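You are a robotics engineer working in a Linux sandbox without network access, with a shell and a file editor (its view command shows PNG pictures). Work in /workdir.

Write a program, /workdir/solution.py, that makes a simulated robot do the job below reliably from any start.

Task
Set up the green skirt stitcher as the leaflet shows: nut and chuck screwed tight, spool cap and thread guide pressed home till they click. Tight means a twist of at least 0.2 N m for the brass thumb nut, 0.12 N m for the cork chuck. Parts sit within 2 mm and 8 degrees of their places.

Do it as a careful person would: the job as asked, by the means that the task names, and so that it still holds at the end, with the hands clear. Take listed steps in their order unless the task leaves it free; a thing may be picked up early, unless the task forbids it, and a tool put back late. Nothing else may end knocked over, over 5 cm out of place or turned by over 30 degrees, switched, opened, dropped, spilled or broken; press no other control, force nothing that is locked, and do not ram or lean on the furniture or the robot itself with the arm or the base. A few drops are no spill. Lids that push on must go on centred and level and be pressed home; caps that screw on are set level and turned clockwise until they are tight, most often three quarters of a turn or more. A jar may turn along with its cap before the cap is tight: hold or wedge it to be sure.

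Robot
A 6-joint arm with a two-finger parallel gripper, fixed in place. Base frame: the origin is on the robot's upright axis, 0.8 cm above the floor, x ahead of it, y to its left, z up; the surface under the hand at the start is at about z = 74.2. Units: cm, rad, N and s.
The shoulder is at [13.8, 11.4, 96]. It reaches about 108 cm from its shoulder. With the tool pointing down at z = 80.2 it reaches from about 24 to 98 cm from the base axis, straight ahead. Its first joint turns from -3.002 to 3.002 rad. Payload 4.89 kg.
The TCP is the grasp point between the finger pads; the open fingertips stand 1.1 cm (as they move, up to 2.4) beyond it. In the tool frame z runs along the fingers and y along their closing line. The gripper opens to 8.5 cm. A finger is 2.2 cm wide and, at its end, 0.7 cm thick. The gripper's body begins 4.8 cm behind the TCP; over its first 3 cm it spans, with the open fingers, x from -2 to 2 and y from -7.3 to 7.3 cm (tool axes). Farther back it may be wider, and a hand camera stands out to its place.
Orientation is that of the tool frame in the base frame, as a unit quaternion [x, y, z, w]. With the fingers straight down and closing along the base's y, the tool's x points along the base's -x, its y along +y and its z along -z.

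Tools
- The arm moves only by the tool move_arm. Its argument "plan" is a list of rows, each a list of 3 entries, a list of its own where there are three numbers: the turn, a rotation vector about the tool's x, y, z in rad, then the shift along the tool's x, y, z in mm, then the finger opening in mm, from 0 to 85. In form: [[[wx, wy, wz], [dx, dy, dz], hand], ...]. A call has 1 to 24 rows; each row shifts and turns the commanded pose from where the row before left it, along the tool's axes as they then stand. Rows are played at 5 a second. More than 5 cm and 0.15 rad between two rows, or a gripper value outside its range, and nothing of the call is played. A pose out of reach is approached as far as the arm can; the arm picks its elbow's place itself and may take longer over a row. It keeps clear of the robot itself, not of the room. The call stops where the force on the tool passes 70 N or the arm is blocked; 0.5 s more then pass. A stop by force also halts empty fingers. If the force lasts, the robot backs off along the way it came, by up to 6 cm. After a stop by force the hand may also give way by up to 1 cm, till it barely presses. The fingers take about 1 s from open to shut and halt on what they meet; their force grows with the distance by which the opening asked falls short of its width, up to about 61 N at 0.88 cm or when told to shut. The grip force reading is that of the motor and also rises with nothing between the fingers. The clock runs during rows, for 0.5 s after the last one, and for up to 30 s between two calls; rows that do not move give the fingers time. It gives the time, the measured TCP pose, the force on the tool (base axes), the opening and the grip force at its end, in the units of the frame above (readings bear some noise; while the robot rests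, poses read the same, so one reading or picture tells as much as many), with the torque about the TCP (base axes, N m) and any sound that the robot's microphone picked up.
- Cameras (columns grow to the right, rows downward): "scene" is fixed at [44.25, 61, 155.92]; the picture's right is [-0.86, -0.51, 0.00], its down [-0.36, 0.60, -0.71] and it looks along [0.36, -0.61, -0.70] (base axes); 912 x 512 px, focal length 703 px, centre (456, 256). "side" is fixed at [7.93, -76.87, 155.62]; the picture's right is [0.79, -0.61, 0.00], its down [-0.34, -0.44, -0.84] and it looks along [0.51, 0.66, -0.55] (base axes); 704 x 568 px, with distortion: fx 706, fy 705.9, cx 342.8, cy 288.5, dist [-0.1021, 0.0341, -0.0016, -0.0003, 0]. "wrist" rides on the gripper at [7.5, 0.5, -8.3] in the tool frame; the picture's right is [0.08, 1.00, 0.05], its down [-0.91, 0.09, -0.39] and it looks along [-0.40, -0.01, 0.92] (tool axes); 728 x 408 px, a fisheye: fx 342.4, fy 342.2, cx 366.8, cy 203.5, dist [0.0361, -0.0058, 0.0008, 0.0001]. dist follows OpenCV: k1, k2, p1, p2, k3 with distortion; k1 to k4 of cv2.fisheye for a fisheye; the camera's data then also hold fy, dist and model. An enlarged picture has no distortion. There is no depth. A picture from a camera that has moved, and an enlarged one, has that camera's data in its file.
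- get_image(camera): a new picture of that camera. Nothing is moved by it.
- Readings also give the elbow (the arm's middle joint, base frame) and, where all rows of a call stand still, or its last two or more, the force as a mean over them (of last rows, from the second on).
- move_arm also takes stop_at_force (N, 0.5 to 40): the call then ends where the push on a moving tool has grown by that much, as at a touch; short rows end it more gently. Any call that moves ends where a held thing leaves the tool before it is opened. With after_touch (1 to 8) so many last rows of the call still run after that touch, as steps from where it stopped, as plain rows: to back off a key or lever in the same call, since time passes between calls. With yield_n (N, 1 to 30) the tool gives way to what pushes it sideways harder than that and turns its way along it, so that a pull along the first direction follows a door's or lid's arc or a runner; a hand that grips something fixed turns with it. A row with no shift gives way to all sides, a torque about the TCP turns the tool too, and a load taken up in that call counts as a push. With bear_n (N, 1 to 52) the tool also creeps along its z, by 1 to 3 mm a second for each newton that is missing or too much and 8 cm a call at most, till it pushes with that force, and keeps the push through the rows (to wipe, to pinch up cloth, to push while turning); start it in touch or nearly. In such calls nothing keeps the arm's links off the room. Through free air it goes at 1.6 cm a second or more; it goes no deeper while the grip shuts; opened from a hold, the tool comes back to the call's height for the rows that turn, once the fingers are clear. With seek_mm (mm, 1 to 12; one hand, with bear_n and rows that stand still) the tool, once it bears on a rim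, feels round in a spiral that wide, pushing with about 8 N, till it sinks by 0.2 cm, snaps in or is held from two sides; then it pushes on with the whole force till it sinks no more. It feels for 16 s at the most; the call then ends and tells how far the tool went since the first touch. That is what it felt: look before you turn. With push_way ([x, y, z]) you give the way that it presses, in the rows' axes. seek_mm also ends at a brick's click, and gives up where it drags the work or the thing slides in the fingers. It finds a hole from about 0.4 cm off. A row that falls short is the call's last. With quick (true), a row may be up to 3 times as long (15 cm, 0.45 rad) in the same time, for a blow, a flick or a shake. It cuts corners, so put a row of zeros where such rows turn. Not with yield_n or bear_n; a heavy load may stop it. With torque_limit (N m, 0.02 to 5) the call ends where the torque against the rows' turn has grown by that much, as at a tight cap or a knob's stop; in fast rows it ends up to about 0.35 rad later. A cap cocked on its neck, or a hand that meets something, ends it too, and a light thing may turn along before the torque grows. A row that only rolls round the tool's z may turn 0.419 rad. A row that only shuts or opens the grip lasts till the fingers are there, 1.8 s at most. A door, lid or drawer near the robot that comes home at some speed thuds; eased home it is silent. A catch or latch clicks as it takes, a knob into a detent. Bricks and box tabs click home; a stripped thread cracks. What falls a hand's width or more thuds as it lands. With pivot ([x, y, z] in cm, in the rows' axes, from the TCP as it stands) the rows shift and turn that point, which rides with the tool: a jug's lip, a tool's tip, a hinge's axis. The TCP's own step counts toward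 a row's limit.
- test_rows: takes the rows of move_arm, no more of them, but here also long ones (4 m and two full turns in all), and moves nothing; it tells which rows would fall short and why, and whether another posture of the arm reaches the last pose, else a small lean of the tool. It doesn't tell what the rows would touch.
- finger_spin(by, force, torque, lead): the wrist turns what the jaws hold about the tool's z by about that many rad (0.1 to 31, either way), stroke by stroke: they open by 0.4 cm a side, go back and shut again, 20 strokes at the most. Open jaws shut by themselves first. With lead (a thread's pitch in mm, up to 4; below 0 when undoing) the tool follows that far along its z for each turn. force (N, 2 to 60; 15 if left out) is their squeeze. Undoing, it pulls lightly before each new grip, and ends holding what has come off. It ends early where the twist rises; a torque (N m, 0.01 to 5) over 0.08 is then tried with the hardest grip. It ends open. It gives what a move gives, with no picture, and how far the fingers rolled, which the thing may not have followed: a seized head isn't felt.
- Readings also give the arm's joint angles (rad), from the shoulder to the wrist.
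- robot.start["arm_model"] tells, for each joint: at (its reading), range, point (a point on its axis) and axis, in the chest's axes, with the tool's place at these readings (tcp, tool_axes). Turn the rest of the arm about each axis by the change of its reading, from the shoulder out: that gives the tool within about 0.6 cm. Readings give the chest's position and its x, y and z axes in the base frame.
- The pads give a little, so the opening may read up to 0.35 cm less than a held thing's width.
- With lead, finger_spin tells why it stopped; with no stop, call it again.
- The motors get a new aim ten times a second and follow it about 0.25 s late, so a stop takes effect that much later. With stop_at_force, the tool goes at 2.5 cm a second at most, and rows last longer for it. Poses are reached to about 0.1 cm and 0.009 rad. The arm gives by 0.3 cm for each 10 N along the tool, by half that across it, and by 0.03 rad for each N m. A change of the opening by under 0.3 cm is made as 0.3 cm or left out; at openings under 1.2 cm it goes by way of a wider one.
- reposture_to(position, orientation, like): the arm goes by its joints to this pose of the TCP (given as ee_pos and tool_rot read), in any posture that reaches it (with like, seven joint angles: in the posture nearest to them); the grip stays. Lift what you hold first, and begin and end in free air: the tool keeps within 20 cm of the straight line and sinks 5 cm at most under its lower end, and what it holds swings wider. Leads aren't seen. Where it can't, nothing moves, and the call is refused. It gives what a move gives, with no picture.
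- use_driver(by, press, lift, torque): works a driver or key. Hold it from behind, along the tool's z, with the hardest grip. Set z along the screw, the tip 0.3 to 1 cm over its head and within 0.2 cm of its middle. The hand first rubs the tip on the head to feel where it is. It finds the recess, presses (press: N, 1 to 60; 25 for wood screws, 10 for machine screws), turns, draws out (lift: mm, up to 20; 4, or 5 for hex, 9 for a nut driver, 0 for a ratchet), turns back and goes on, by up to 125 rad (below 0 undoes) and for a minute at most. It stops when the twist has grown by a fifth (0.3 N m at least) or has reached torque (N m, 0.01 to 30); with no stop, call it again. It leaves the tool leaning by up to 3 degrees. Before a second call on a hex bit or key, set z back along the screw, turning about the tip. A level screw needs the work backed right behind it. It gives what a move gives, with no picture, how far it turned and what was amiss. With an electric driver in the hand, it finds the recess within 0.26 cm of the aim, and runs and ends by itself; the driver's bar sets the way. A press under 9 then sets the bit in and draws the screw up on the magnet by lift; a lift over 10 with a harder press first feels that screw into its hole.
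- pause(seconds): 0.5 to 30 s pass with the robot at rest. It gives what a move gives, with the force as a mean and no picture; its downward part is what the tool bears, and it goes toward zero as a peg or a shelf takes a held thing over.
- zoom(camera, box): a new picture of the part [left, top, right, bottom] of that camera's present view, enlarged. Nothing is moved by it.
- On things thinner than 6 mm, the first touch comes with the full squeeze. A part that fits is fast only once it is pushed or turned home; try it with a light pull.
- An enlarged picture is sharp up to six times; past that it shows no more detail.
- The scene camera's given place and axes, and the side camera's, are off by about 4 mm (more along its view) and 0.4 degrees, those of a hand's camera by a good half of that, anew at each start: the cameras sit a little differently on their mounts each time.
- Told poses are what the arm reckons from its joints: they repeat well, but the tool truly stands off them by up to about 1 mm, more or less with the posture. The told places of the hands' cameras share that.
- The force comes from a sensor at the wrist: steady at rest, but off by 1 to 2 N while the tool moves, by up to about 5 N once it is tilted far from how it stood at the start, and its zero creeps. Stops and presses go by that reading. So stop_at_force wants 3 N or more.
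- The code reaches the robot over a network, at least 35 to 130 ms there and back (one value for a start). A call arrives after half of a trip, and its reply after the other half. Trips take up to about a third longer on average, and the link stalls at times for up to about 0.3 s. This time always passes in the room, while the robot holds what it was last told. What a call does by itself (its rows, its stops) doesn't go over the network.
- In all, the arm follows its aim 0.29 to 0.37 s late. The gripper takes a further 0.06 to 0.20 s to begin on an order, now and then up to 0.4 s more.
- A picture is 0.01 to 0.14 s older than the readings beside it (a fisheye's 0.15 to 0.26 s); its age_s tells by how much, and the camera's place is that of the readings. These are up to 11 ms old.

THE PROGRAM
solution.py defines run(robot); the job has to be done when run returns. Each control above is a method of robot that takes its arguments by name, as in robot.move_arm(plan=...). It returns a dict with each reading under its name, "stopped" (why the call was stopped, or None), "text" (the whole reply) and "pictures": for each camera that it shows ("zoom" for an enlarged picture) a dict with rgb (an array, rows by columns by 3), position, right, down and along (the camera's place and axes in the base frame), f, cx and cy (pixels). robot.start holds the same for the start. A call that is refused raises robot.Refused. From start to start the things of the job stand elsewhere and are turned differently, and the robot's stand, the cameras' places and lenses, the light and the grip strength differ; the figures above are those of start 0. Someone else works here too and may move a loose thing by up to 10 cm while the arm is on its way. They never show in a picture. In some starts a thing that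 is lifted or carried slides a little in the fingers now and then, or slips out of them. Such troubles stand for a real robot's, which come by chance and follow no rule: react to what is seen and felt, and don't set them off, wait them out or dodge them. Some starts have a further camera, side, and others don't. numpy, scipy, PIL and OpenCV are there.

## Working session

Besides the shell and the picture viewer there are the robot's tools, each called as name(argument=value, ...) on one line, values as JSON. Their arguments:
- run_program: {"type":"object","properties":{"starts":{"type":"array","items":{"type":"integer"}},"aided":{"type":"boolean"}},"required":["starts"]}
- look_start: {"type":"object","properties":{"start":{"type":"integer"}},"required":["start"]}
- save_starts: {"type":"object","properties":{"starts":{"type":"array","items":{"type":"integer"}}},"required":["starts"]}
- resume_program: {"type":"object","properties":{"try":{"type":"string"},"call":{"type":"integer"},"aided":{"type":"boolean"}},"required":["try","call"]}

Start 0 reads:
time: 0.0
ee_pos: [52.54, -15.7, 102.75]
tool_rot: [-0.001, 1.0, 0.0, 0.0]
wrist_force: [0.0, 0.0, 0.0]
wrist_torque: [0.0, 0.0, 0.0]
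gripper_width: 8.53
gripper_force: 0.1
joint angles: [-0.602, -0.005, 0.0, 1.874, 1.869, 1.571, -0.602]
elbow: [6.21, 0.7, 138.49]
chest position: [0.0, 0.01, 96.0]
chest axes: [[1.0, 0.0004, 0.0], [-0.0004, 1.0, 0.0], [0.0, 0.0, 1.0]]
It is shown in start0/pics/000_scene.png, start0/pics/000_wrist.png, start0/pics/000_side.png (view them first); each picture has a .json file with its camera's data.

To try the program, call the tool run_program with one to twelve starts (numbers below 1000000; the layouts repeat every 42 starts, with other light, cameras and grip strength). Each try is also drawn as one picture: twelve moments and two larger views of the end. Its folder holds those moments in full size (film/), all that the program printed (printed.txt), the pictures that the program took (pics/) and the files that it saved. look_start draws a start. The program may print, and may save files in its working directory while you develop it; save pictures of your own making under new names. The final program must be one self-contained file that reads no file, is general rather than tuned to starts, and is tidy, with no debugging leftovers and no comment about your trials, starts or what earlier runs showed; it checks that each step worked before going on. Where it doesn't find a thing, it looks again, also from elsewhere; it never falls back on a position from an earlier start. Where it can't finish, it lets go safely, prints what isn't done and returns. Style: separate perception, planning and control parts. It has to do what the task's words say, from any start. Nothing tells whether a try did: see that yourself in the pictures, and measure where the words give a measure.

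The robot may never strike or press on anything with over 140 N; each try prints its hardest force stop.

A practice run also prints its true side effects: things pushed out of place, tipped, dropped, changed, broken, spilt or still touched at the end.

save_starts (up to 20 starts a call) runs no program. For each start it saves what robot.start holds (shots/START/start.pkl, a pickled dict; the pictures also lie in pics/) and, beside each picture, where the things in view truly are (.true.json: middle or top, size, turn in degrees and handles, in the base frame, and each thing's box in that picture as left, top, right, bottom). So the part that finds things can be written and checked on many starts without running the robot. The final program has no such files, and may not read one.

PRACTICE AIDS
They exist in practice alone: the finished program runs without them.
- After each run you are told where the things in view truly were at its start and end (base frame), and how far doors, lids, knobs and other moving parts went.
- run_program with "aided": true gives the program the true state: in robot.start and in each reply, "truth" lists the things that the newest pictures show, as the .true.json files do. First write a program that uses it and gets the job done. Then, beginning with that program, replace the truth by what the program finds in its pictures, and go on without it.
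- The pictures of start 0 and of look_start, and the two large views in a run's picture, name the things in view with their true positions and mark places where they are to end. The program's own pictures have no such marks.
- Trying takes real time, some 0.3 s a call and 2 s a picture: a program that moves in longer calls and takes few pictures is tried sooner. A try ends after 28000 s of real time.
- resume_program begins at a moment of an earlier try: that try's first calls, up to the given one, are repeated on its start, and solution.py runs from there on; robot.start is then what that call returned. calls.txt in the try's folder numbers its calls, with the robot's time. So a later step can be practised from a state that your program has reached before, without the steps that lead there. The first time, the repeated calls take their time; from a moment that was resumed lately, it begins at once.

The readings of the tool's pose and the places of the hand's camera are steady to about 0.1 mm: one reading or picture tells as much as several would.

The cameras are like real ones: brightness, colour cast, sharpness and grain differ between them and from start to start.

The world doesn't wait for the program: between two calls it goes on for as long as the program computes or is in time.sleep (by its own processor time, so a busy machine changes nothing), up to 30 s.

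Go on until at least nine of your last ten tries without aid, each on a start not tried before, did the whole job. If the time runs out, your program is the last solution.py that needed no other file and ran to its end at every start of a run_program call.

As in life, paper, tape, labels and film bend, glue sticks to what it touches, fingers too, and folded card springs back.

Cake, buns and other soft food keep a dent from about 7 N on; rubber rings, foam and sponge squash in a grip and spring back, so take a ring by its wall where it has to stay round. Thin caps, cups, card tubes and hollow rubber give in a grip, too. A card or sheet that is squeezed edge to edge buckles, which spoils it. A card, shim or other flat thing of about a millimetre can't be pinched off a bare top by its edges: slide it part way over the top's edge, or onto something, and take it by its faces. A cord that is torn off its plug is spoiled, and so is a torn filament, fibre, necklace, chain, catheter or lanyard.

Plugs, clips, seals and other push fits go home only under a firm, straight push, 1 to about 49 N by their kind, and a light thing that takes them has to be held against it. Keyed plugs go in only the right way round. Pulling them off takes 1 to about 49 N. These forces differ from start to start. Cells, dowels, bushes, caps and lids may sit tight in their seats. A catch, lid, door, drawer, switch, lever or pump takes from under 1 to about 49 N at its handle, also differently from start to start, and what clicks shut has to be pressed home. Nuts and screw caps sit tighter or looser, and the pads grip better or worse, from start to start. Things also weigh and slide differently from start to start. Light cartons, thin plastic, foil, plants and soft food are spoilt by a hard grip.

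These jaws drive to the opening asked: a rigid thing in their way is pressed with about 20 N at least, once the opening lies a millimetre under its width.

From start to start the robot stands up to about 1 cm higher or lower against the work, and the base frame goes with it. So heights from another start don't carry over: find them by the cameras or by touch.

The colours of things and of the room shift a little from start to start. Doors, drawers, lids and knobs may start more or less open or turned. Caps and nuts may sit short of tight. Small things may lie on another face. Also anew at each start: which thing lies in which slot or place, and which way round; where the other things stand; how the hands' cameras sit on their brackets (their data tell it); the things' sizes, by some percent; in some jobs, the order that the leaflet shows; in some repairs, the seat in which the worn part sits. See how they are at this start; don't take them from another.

```bash
cd /workdir; ls -laR . | head -50; cat start0/pics/*.json; nproc; free -g; python3 -c "import cv2, scipy, numpy; print(cv2.__version__, scipy.__version__, numpy.__version__)"; pip list 2>/dev/null
```

```text
.:
total 16
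drwxr-xr-x  4 agent agent 4096 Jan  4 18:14 .
drwxr-xr-x 22 root  root  4096 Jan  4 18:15 ..
drwxr-xr-x  2 agent agent 4096 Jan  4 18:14 pics
drwxr-xr-x  3 agent agent 4096 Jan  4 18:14 start0

./pics:
total 8
drwxr-xr-x 2 agent agent 4096 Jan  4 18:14 .
drwxr-xr-x 4 agent agent 4096 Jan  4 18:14 ..

./start0:
total 12
drwxr-xr-x 3 agent agent 4096 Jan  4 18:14 .
drwxr-xr-x 4 agent agent 4096 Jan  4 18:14 ..
drwxr-xr-x 2 agent agent 4096 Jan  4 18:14 pics

./start0/pics:
total 1668
drwxr-xr-x 2 agent agent   4096 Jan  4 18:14 .
drwxr-xr-x 3 agent agent   4096 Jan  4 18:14 ..
-rw-r--r-- 1 agent agent    196 Jan  1  1970 000_scene.json
-rw-r--r-- 1 agent agent 743079 Jan  1  1970 000_scene.png
-rw-r--r-- 1 agent agent    275 Jan  1  1970 000_side.json
-rw-r--r-- 1 agent agent 560002 Jan  1  1970 000_side.png
-rw-r--r-- 1 agent agent    269 Jan  1  1970 000_wrist.json
-rw-r--r-- 1 agent agent 380661 Jan  1  1970 000_wrist.png
{"position": [44.25, 61.0, 155.92], "right": [-0.8603, -0.5098, 0.0], "down": [-0.3578, 0.6038, -0.7123], "along": [0.3631, -0.6128, -0.7019], "f": 703.4, "cx": 456.0, "cy": 256.0, "age_s": 0.023}{"position": [7.93, -76.87, 155.62], "right": [0.7913, -0.6114, 0.0], "down": [-0.3361, -0.4351, -0.8353], "along": [0.5107, 0.661, -0.5498], "f": 706.0, "cx": 342.8, "cy": 288.5, "fy": 705.9, "dist": [-0.1021, 0.0341, -0.0016, -0.0003, 0], "model": "radial", "age_s": 0.054}{"position": [45.1, -15.3, 111.11], "right": [-0.0856, 0.9952, -0.0465], "down": [0.913, 0.097, 0.3962], "along": [0.3988, -0.0085, -0.917], "f": 342.4, "cx": 366.8, "cy": 203.5, "fy": 342.2, "dist": [0.0361, -0.0058, 0.0008, 0.0001], "model": "fisheye", "age_s": 0.17}2
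               total        used        free      shared  buff/cache   available
Mem:               3           0           3           0           0           3
Swap:              0           0           0
4.12.0 1.16.1 2.3.5
```

View /workdir/start0/pics/000_scene.png

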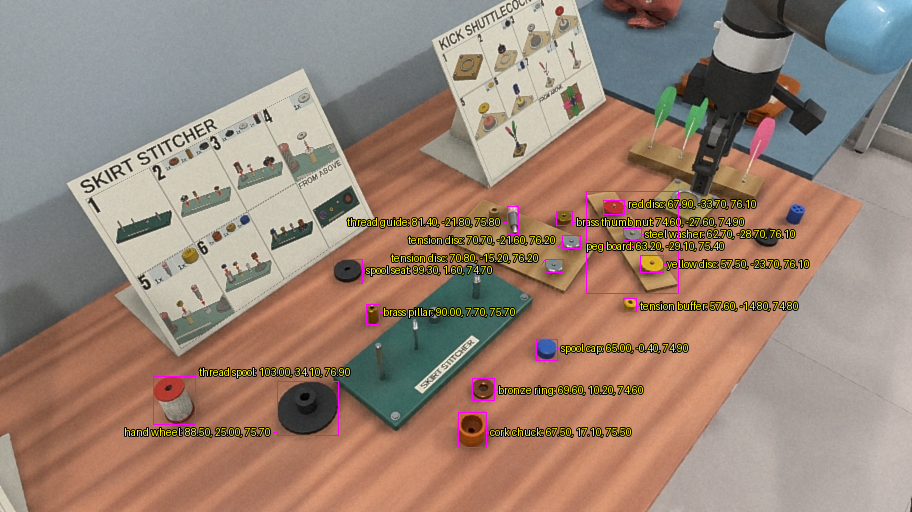

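View /workdir/start0/pics/000_wrist.png

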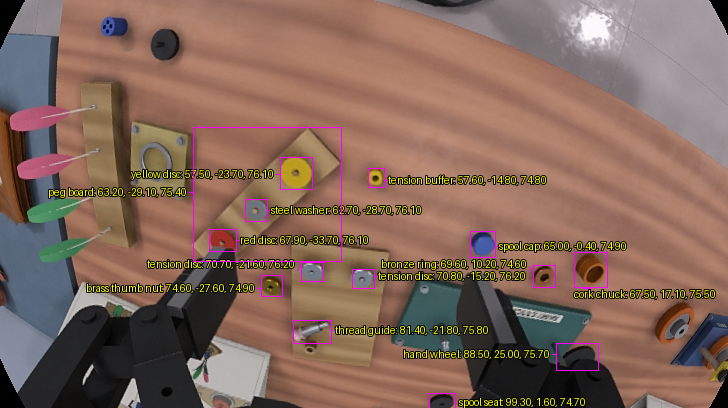

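View /workdir/start0/pics/000_side.png

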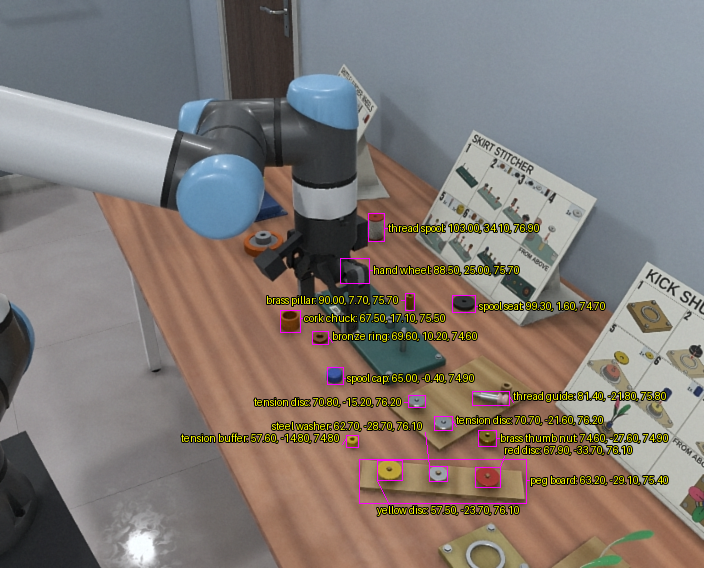

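save_starts(starts=[0,1,2,3,4,5,6,7,8,9,10,11,12,13,14,15,16,17,18,19])

```text
shots/0: start.pkl, pics/000_scene.true.json, pics/000_wrist.true.json, pics/000_side.true.json
shots/1: start.pkl, pics/000_scene.true.json, pics/000_wrist.true.json, pics/000_side.true.json
shots/2: start.pkl, pics/000_scene.true.json, pics/000_wrist.true.json, pics/000_side.true.json
shots/3: start.pkl, pics/000_scene.true.json, pics/000_wrist.true.json, pics/000_side.true.json
shots/4: start.pkl, pics/000_scene.true.json, pics/000_wrist.true.json, pics/000_side.true.json
shots/5: start.pkl, pics/000_scene.true.json, pics/000_wrist.true.json, pics/000_side.true.json
shots/6: start.pkl, pics/000_scene.true.json, pics/000_wrist.true.json, pics/000_side.true.json
shots/7: start.pkl, pics/000_scene.true.json, pics/000_wrist.true.json, pics/000_side.true.json
shots/8: start.pkl, pics/000_scene.true.json, pics/000_wrist.true.json, pics/000_side.true.json
shots/9: start.pkl, pics/000_scene.true.json, pics/000_wrist.true.json, pics/000_side.true.json
shots/10: start.pkl, pics/000_scene.true.json, pics/000_wrist.true.json, pics/000_side.true.json
shots/11: start.pkl, pics/000_scene.true.json, pics/000_wrist.true.json, pics/000_side.true.json
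shots/12: start.pkl, pics/000_scene.true.json, pics/000_wrist.true.json, pics/000_side.true.json
shots/13: start.pkl, pics/000_scene.true.json, pics/000_wrist.true.json, pics/000_side.true.json
shots/14: start.pkl, pics/000_scene.true.json, pics/000_wrist.true.json, pics/000_side.true.json
shots/15: start.pkl, pics/000_scene.true.json, pics/000_wrist.true.json, pics/000_side.true.json
shots/16: start.pkl, pics/000_scene.true.json, pics/000_wrist.true.json, pics/000_side.true.json
shots/17: start.pkl, pics/000_scene.true.json, pics/000_wrist.true.json, pics/000_side.true.json
shots/18: start.pkl, pics/000_scene.true.json, pics/000_wrist.true.json, pics/000_side.true.json
shots/19: start.pkl, pics/000_scene.true.json, pics/000_wrist.true.json, pics/000_side.true.json
```

```bash
cd /workdir; cat > solution.py <<'EOF'
import json, pickle
import numpy as np
from PIL import Image
def run(robot):
    s = robot.start
    print({k:(v if k not in('pictures',) else None) for k,v in s.items()})
    print([m for m in dir(robot)])
    for i,box in enumerate([[60,60,380,360],[130,130,290,240],[220,80,370,200],[120,230,290,350],[250,150,390,270],[330,250,550,440],[440,190,620,300]]):
        r = robot.zoom(camera='scene', box=box)
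        p = r['pictures']['zoom']
        print(r['text'], {k:v for k,v in p.items() if k!='rgb'}, p['rgb'].shape)
        Image.fromarray(p['rgb']).save(f'z{i}.png')
EOF
```

```text
(no output)
```

run_program(starts=[0], aided=true)

```text
start 0: the program ran to its end; ended at 3 s after 7 calls; force stops 0; side effects: none; picture: runs/002_start0/film.png
truly, at the start (base frame, cm): spool seat middle [99.3, 1.6, 74.7], turned -141.0 degrees; thread spool middle [103.0, 34.1, 76.9], turned -14.0 degrees; brass pillar middle [90.0, 7.7, 75.7], turned 135.0 degrees; tension disc middle [70.8, -15.2, 76.2], turned 77.0 degrees; tension disc middle [70.7, -21.6, 76.2], turned -101.0 degrees; tension buffer middle [57.6, -14.8, 74.8], turned 166.0 degrees; bronze ring middle [69.6, 10.2, 74.6], turned 180.0 degrees; hand wheel middle [88.5, 25.0, 75.7], turned 179.0 degrees; spool cap middle [65.0, -0.4, 74.9], turned 60.0 degrees; brass thumb nut middle [74.6, -27.6, 74.9], turned -14.0 degrees; thread guide middle [81.4, -21.8, 75.8], turned 123.0 degrees; cork chuck middle [67.5, 17.1, 75.5], turned -127.0 degrees; yellow disc middle [57.5, -23.7, 76.1], turned 46.0 degrees; steel washer middle [62.7, -28.7, 76.1], turned 46.0 degrees; peg board middle [63.2, -29.1, 75.4], turned -134.0 degrees; red disc middle [67.9, -33.7, 76.1], turned 46.0 degrees
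truly, at the end (base frame, cm): spool seat middle [99.3, 1.6, 74.7], turned -141.0 degrees; thread spool middle [103.0, 34.1, 76.9], turned -14.0 degrees; brass pillar middle [90.0, 7.7, 75.7], turned 135.0 degrees; tension disc middle [70.8, -15.2, 76.2], turned 77.0 degrees; tension disc middle [70.7, -21.6, 76.2], turned -101.0 degrees; tension buffer middle [57.6, -14.8, 74.8], turned 166.0 degrees; bronze ring middle [69.6, 10.2, 74.6], turned 180.0 degrees; hand wheel middle [88.5, 25.0, 75.7], turned 179.0 degrees; spool cap middle [65.0, -0.4, 74.9], turned 60.0 degrees; brass thumb nut middle [74.6, -27.6, 74.9], turned -14.0 degrees; thread guide middle [81.4, -21.8, 75.8], turned 123.0 degrees; cork chuck middle [67.5, 17.1, 75.5], turned -127.0 degrees; yellow disc middle [57.5, -23.7, 76.1], turned 46.0 degrees; steel washer middle [62.7, -28.7, 76.1], turned 46.0 degrees; peg board middle [63.2, -29.1, 75.4], turned -134.0 degrees; red disc middle [67.9, -33.7, 76.1], turned 46.0 degrees
, '__delattr__', '__dict__', '__dir__', '__doc__', '__eq__', '__firstlineno__', '__format__', '__ge__', '__getattr__', '__getattribute__', '__getstate__', '__gt__', '__hash__', '__init__', '__init_subclass__', '__le__', '__lt__', '__module__', '__ne__', '__new__', '__reduce__', '__reduce_ex__', '__repr__', '__setattr__', '__sizeof__', '__static_attributes__', '__str__', '__subclasshook__', '__weakref__', '_answer', '_n', 'start']
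1.71 times; it has an f, cx and cy of its own {'position': array([ 44.25,  61.  , 155.92]), 'right': array([-0.8603, -0.5098,  0.    ]), 'down': array([-0.3578,  0.6038, -0.7123]), 'along': array([ 0.3631, -0.6128, -0.7019]), 'f': 1200.4, 'cx': 778.2, 'cy': 334.5, 'age_s': 0.047} (512, 912, 3)
4.65 times; it has an f, cx and cy of its own {'position': array([ 44.25,  61.  , 155.92]), 'right': array([-0.8603, -0.5098,  0.    ]), 'down': array([-0.3578,  0.6038, -0.7123]), 'along': array([ 0.3631, -0.6128, -0.7019]), 'f': 3273.8, 'cx': 1601.0, 'cy': 586.5, 'age_s': 0.032} (512, 912, 3)
4.27 times; it has an f, cx and cy of its own {'position': array([ 44.25,  61.  , 155.92]), 'right': array([-0.8603, -0.5098,  0.    ]), 'down': array([-0.3578,  0.6038, -0.7123]), 'along': array([ 0.3631, -0.6128, -0.7019]), 'f': 3001.0, 'cx': 1142.9, 'cy': 750.9, 'age_s': 0.054} (512, 912, 3)
4.27 times; it has an f, cx and cy of its own {'position': array([ 44.25,  61.  , 155.92]), 'right': array([-0.8603, -0.5098,  0.    ]), 'down': array([-0.3578,  0.6038, -0.7123]), 'along': array([ 0.3631, -0.6128, -0.7019]), 'f': 3001.0, 'cx': 1526.9, 'cy': 110.9, 'age_s': 0.05} (512, 912, 3)
4.27 times; it has an f, cx and cy of its own {'position': array([ 44.25,  61.  , 155.92]), 'right': array([-0.8603, -0.5098,  0.    ]), 'down': array([-0.3578,  0.6038, -0.7123]), 'along': array([ 0.3631, -0.6128, -0.7019]), 'f': 3001.0, 'cx': 1036.3, 'cy': 452.3, 'age_s': 0.025} (512, 912, 3)
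2.69 times; it has an f, cx and cy of its own {'position': array([ 44.25,  61.  , 155.92]), 'right': array([-0.8603, -0.5098,  0.    ]), 'down': array([-0.3578,  0.6038, -0.7123]), 'along': array([ 0.3631, -0.6128, -0.7019]), 'f': 1895.4, 'cx': 499.1, 'cy': 16.2, 'age_s': 0.034} (512, 912, 3)
4.65 times; it has an f, cx and cy of its own {'position': array([ 44.25,  61.  , 155.92]), 'right': array([-0.8603, -0.5098,  0.    ]), 'down': array([-0.3578,  0.6038, -0.7123]), 'along': array([ 0.3631, -0.6128, -0.7019]), 'f': 3273.8, 'cx': 111.6, 'cy': 307.2, 'age_s': 0.04} (512, 912, 3)
```

```bash
cd /workdir; ls -R runs/002_start0 | head -50; head -c 9000 runs/002_start0/printed.txt; echo; cat shots/0/pics/000_scene.true.json
```

```text
runs/002_start0:
calls.txt
film
film.png
pics
printed.txt
solution.py
z0.png
z1.png
z2.png
z3.png
z4.png
z5.png
z6.png

runs/002_start0/film:
00_0s.png
01_0s.png
02_0s.png
03_0s.png
04_0s.png
05_0s.png
06_3s.png
07_3s.png
08_3s.png
09_3s.png
10_3s.png
11_3s.png

runs/002_start0/pics:
000_scene.json
000_scene.png
000_side.json
000_side.png
000_wrist.json
000_wrist.png
001_zoom.json
001_zoom.png
002_zoom.json
002_zoom.png
003_zoom.json
003_zoom.png
004_zoom.json
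004_zoom.png
005_zoom.json
005_zoom.png
006_zoom.json
006_zoom.png
007_zoom.json
007_zoom.png
{'stopped': None, 'text': 'time: 0.0\nee_pos: [52.54, -15.7, 102.75]\ntool_rot: [-0.001, 1.0, 0.0, 0.0]\nwrist_force: [0.0, 0.0, 0.0]\nwrist_torque: [0.0, 0.0, 0.0]\ngripper_width: 8.53\ngripper_force: 0.1\njoint angles: [-0.602, -0.005, 0.0, 1.874, 1.869, 1.571, -0.602]\nelbow: [6.21, 0.7, 138.49]\nchest position: [0.0, 0.01, 96.0]\nchest axes: [[1.0, 0.0004, 0.0], [-0.0004, 1.0, 0.0], [0.0, 0.0, 1.0]]', 'time': 0.0, 'ee_pos': [52.54, -15.7, 102.75], 'tool_rot': [-0.001, 1.0, 0.0, 0.0], 'wrist_force': [0.0, 0.0, 0.0], 'wrist_torque': [0.0, 0.0, 0.0], 'gripper_width': 8.53, 'gripper_force': 0.1, 'joint angles': [-0.602, -0.005, 0.0, 1.874, 1.869, 1.571, -0.602], 'elbow': [6.21, 0.7, 138.49], 'chest position': [0.0, 0.01, 96.0], 'chest axes': [[1.0, 0.0004, 0.0], [-0.0004, 1.0, 0.0], [0.0, 0.0, 1.0]], 'truth': [{'name': 'spool seat', 'centre': [99.3, 1.6, 74.7], 'size': [4.4, 4.4, 1.0], 'yaw': -141.0, 'tilt': 0, 'foot_top_z': [74.2, 75.2]}, {'name': 'thread spool', 'centre': [103.0, 34.1, 76.9], 'size': [3.8, 3.8, 5.5], 'yaw': -14.0, 'tilt': 0, 'foot_top_z': [74.2, 79.7]}, {'name': 'brass pillar', 'centre': [90.0, 7.7, 75.7], 'size': [1.6, 1.6, 3.0], 'yaw': 135.0, 'tilt': 0, 'foot_top_z': [74.2, 77.2]}, {'name': 'tension disc', 'centre': [70.8, -15.2, 76.2], 'size': [2.8, 2.8, 0.4], 'yaw': 77.0, 'tilt': 0, 'foot_top_z': [76.0, 76.4]}, {'name': 'tension disc', 'centre': [70.7, -21.6, 76.2], 'size': [2.8, 2.8, 0.4], 'yaw': -101.0, 'tilt': 0, 'foot_top_z': [76.0, 76.4]}, {'name': 'tension buffer', 'centre': [57.6, -14.8, 74.8], 'size': [1.8, 1.8, 1.2], 'yaw': 166.0, 'tilt': 0, 'foot_top_z': [74.2, 75.4]}, {'name': 'bronze ring', 'centre': [69.6, 10.2, 74.6], 'size': [3.0, 3.0, 0.8],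 'yaw': 180.0, 'tilt': 0, 'foot_top_z': [74.2, 75.0]}, {'name': 'hand wheel', 'centre': [88.5, 25.0, 75.7], 'size': [8.1, 8.1, 3.0], 'yaw': 179.0, 'tilt': 0, 'foot_top_z': [74.2, 77.2]}, {'name': 'spool cap', 'centre': [65.0, -0.4, 74.9], 'size': [2.8, 2.8, 1.5], 'yaw': 60.0, 'tilt': 0, 'foot_top_z': [74.2, 75.7]}, {'name': 'brass thumb nut', 'centre': [74.6, -27.6, 74.9], 'size': [2.7, 2.7, 1.5], 'yaw': -14.0, 'tilt': 0, 'foot_top_z': [74.2, 75.7]}, {'name': 'thread guide', 'centre': [81.4, -21.8, 75.8], 'size': [1.8, 1.8, 5.8], 'yaw': 123.0, 'tilt': 86, 'foot_top_z': [74.7, 76.9]}, {'name': 'cork chuck', 'centre': [67.5, 17.1, 75.5], 'size': [3.6, 3.6, 2.7], 'yaw': -127.0, 'tilt': 0, 'foot_top_z': [74.2, 76.9]}, {'name': 'yellow disc', 'centre': [57.5, -23.7, 76.1], 'size': [3.6, 3.6, 0.3], 'yaw': 46.0, 'tilt': 0, 'foot_top_z': [76.0, 76.2]}, {'name': 'steel washer', 'centre': [62.7, -28.7, 76.1], 'size': [2.8, 2.8, 0.2], 'yaw': 46.0, 'tilt': 0, 'foot_top_z': [76.0, 76.2]}, {'name': 'peg board', 'centre': [63.2, -29.1, 75.4], 'size': [5.4, 24.0, 2.4], 'yaw': -134.0, 'tilt': 0, 'foot_top_z': [74.2, 76.6]}, {'name': 'red disc', 'centre': [67.9, -33.7, 76.1], 'size': [3.6, 3.6, 0.3], 'yaw': 46.0, 'tilt': 0, 'foot_top_z': [76.0, 76.2]}], 'pictures': None, 'arm_model': {'at': [-0.60179, -0.00489, 0.0, 1.87431, 1.86977, 1.57097, -0.60284], 'range': [[-2.96706, 2.96706], [-1.65806, 1.95477], [0.0, 0.0], [0.03491, 2.86234], [-1.15192, 4.76475], [-2.96706, 2.96706], [-3.05433, 3.05433]], 'point': [[6.0, 0.0, 0.0], [13.81, 11.38, 0.0], [13.81, 11.38, 0.0], [6.23, 0.69, 42.5], [37.11, -20.52, 30.96], [44.3, -10.05, 30.96], [52.54, -15.72, 20.97]], 'axis': [[0.0, 0.0, 1.0], [0.5662, 0.8243, 0.0], [0.0, 0.0, 0.0], [0.5662, 0.8243, 0.0], [-0.5662, -0.8243, 0.0], [-0.8243, 0.5662, -0.0003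], [0.0001, -0.0004, -1.0]], 'slides': [False, False, False, False, False, False, False], 'tcp': [52.54, -15.72, 6.76], 'tool_axes': [[-1.0, -0.001, -0.0001], [-0.001, 1.0, -0.0004], [0.0001, -0.0004, -1.0]]}}
['Refused', '__class__', '__copy__', '__deepcopy__', '__delattr__', '__dict__', '__dir__', '__doc__', '__eq__', '__firstlineno__', '__format__', '__ge__', '__getattr__', '__getattribute__', '__getstate__', '__gt__', '__hash__', '__init__', '__init_subclass__', '__le__', '__lt__', '__module__', '__ne__', '__new__', '__reduce__', '__reduce_ex__', '__repr__', '__setattr__', '__sizeof__', '__static_attributes__', '__str__', '__subclasshook__', '__weakref__', '_answer', '_n', 'start']
1.71 times; it has an f, cx and cy of its own {'position': array([ 44.25,  61.  , 155.92]), 'right': array([-0.8603, -0.5098,  0.    ]), 'down': array([-0.3578,  0.6038, -0.7123]), 'along': array([ 0.3631, -0.6128, -0.7019]), 'f': 1200.4, 'cx': 778.2, 'cy': 334.5, 'age_s': 0.047} (512, 912, 3)
4.65 times; it has an f, cx and cy of its own {'position': array([ 44.25,  61.  , 155.92]), 'right': array([-0.8603, -0.5098,  0.    ]), 'down': array([-0.3578,  0.6038, -0.7123]), 'along': array([ 0.3631, -0.6128, -0.7019]), 'f': 3273.8, 'cx': 1601.0, 'cy': 586.5, 'age_s': 0.032} (512, 912, 3)
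4.27 times; it has an f, cx and cy of its own {'position': array([ 44.25,  61.  , 155.92]), 'right': array([-0.8603, -0.5098,  0.    ]), 'down': array([-0.3578,  0.6038, -0.7123]), 'along': array([ 0.3631, -0.6128, -0.7019]), 'f': 3001.0, 'cx': 1142.9, 'cy': 750.9, 'age_s': 0.054} (512, 912, 3)
4.27 times; it has an f, cx and cy of its own {'position': array([ 44.25,  61.  , 155.92]), 'right': array([-0.8603, -0.5098,  0.    ]), 'down': array([-0.3578,  0.6038, -0.7123]), 'along': array([ 0.3631, -0.6128, -0.7019]), 'f': 3001.0, 'cx': 1526.9, 'cy': 110.9, 'age_s': 0.05} (512, 912, 3)
4.27 times; it has an f, cx and cy of its own {'position': array([ 44.25,  61.  , 155.92]), 'right': array([-0.8603, -0.5098,  0.    ]), 'down': array([-0.3578,  0.6038, -0.7123]), 'along': array([ 0.3631, -0.6128, -0.7019]), 'f': 3001.0, 'cx': 1036.3, 'cy': 452.3, 'age_s': 0.025} (512, 912, 3)
2.69 times; it has an f, cx and cy of its own {'position': array([ 44.25,  61.  , 155.92]), 'right': array([-0.8603, -0.5098,  0.    ]), 'down': array([-0.3578,  0.6038, -0.7123]), 'along': array([ 0.3631, -0.6128, -0.7019]), 'f': 1895.4, 'cx': 499.1, 'cy': 16.2, 'age_s': 0.034} (512, 912, 3)
4.65 times; it has an f, cx and cy of its own {'position': array([ 44.25,  61.  , 155.92]), 'right': array([-0.8603, -0.5098,  0.    ]), 'down': array([-0.3578,  0.6038, -0.7123]), 'along': array([ 0.3631, -0.6128, -0.7019]), 'f': 3273.8, 'cx': 111.6, 'cy': 307.2, 'age_s': 0.04} (512, 912, 3)

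{"time_s": 0.0, "things": [{"name": "spool seat", "centre": [99.3, 1.6, 74.7], "size": [4.4, 4.4, 1.0], "yaw": -141.0, "tilt": 0, "foot_top_z": [74.2, 75.2], "box": [333, 259, 362, 283]}, {"name": "thread spool", "centre": [103.0, 34.1, 76.9], "size": [3.8, 3.8, 5.5], "yaw": -14.0, "tilt": 0, "foot_top_z": [74.2, 79.7], "box": [153, 376, 195, 424]}, {"name": "brass pillar", "centre": [90.0, 7.7, 75.7], "size": [1.6, 1.6, 3.0], "yaw": 135.0, "tilt": 0, "foot_top_z": [74.2, 77.2], "box": [366, 304, 379, 324]}, {"name": "tension disc", "centre": [70.8, -15.2, 76.2], "size": [2.8, 2.8, 0.4], "yaw": 77.0, "tilt": 0, "foot_top_z": [76.0, 76.4], "box": [545, 259, 563, 272]}, {"name": "tension disc", "centre": [70.7, -21.6, 76.2], "size": [2.8, 2.8, 0.4], "yaw": -101.0, "tilt": 0, "foot_top_z": [76.0, 76.4], "box": [562, 235, 580, 248]}, {"name": "tension buffer", "centre": [57.6, -14.8, 74.8], "size": [1.8, 1.8, 1.2], "yaw": 166.0, "tilt": 0, "foot_top_z": [74.2, 75.4], "box": [623, 298, 636, 311]}, {"name": "bronze ring", "centre": [69.6, 10.2, 74.6], "size": [3.0, 3.0, 0.8], "yaw": 180.0, "tilt": 0, "foot_top_z": [74.2, 75.0], "box": [472, 378, 494, 400]}, {"name": "hand wheel", "centre": [88.5, 25.0, 75.7], "size": [8.1, 8.1, 3.0], "yaw": 179.0, "tilt": 0, "foot_top_z": [74.2, 77.2], "box": [277, 381, 338, 435]}, {"name": "spool cap", "centre": [65.0, -0.4, 74.9], "size": [2.8, 2.8, 1.5], "yaw": 60.0, "tilt": 0, "foot_top_z": [74.2, 75.7], "box": [536, 339, 557, 360]}, {"name": "brass thumb nut", "centre": [74.6, -27.6, 74.9], "size": [2.7, 2.7, 1.5], "yaw": -14.0, "tilt": 0, "foot_top_z": [74.2, 75.7], "box": [556, 211, 572, 225]}, {"name": "thread guide", "centre": [81.4, -21.8, 75.8], "size": [1.8, 1.8, 5.8], "yaw": 123.0, "tilt": 86, "foot_top_z": [74.7, 76.9], "box": [507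, 206, 518, 234]}, {"name": "cork chuck", "centre": [67.5, 17.1, 75.5], "size": [3.6, 3.6, 2.7], "yaw": -127.0, "tilt": 0, "foot_top_z": [74.2, 76.9], "box": [458, 412, 486, 447]}, {"name": "yellow disc", "centre": [57.5, -23.7, 76.1], "size": [3.6, 3.6, 0.3], "yaw": 46.0, "tilt": 0, "foot_top_z": [76.0, 76.2], "box": [640, 255, 663, 272]}, {"name": "steel washer", "centre": [62.7, -28.7, 76.1], "size": [2.8, 2.8, 0.2], "yaw": 46.0, "tilt": 0, "foot_top_z": [76.0, 76.2], "box": [623, 228, 641, 240]}, {"name": "peg board", "centre": [63.2, -29.1, 75.4], "size": [5.4, 24.0, 2.4], "yaw": -134.0, "tilt": 0, "foot_top_z": [74.2, 76.6], "box": [586, 191, 678, 293]}, {"name": "red disc", "centre": [67.9, -33.7, 76.1], "size": [3.6, 3.6, 0.3], "yaw": 46.0, "tilt": 0, "foot_top_z": [76.0, 76.2], "box": [603, 200, 624, 214]}]}
```

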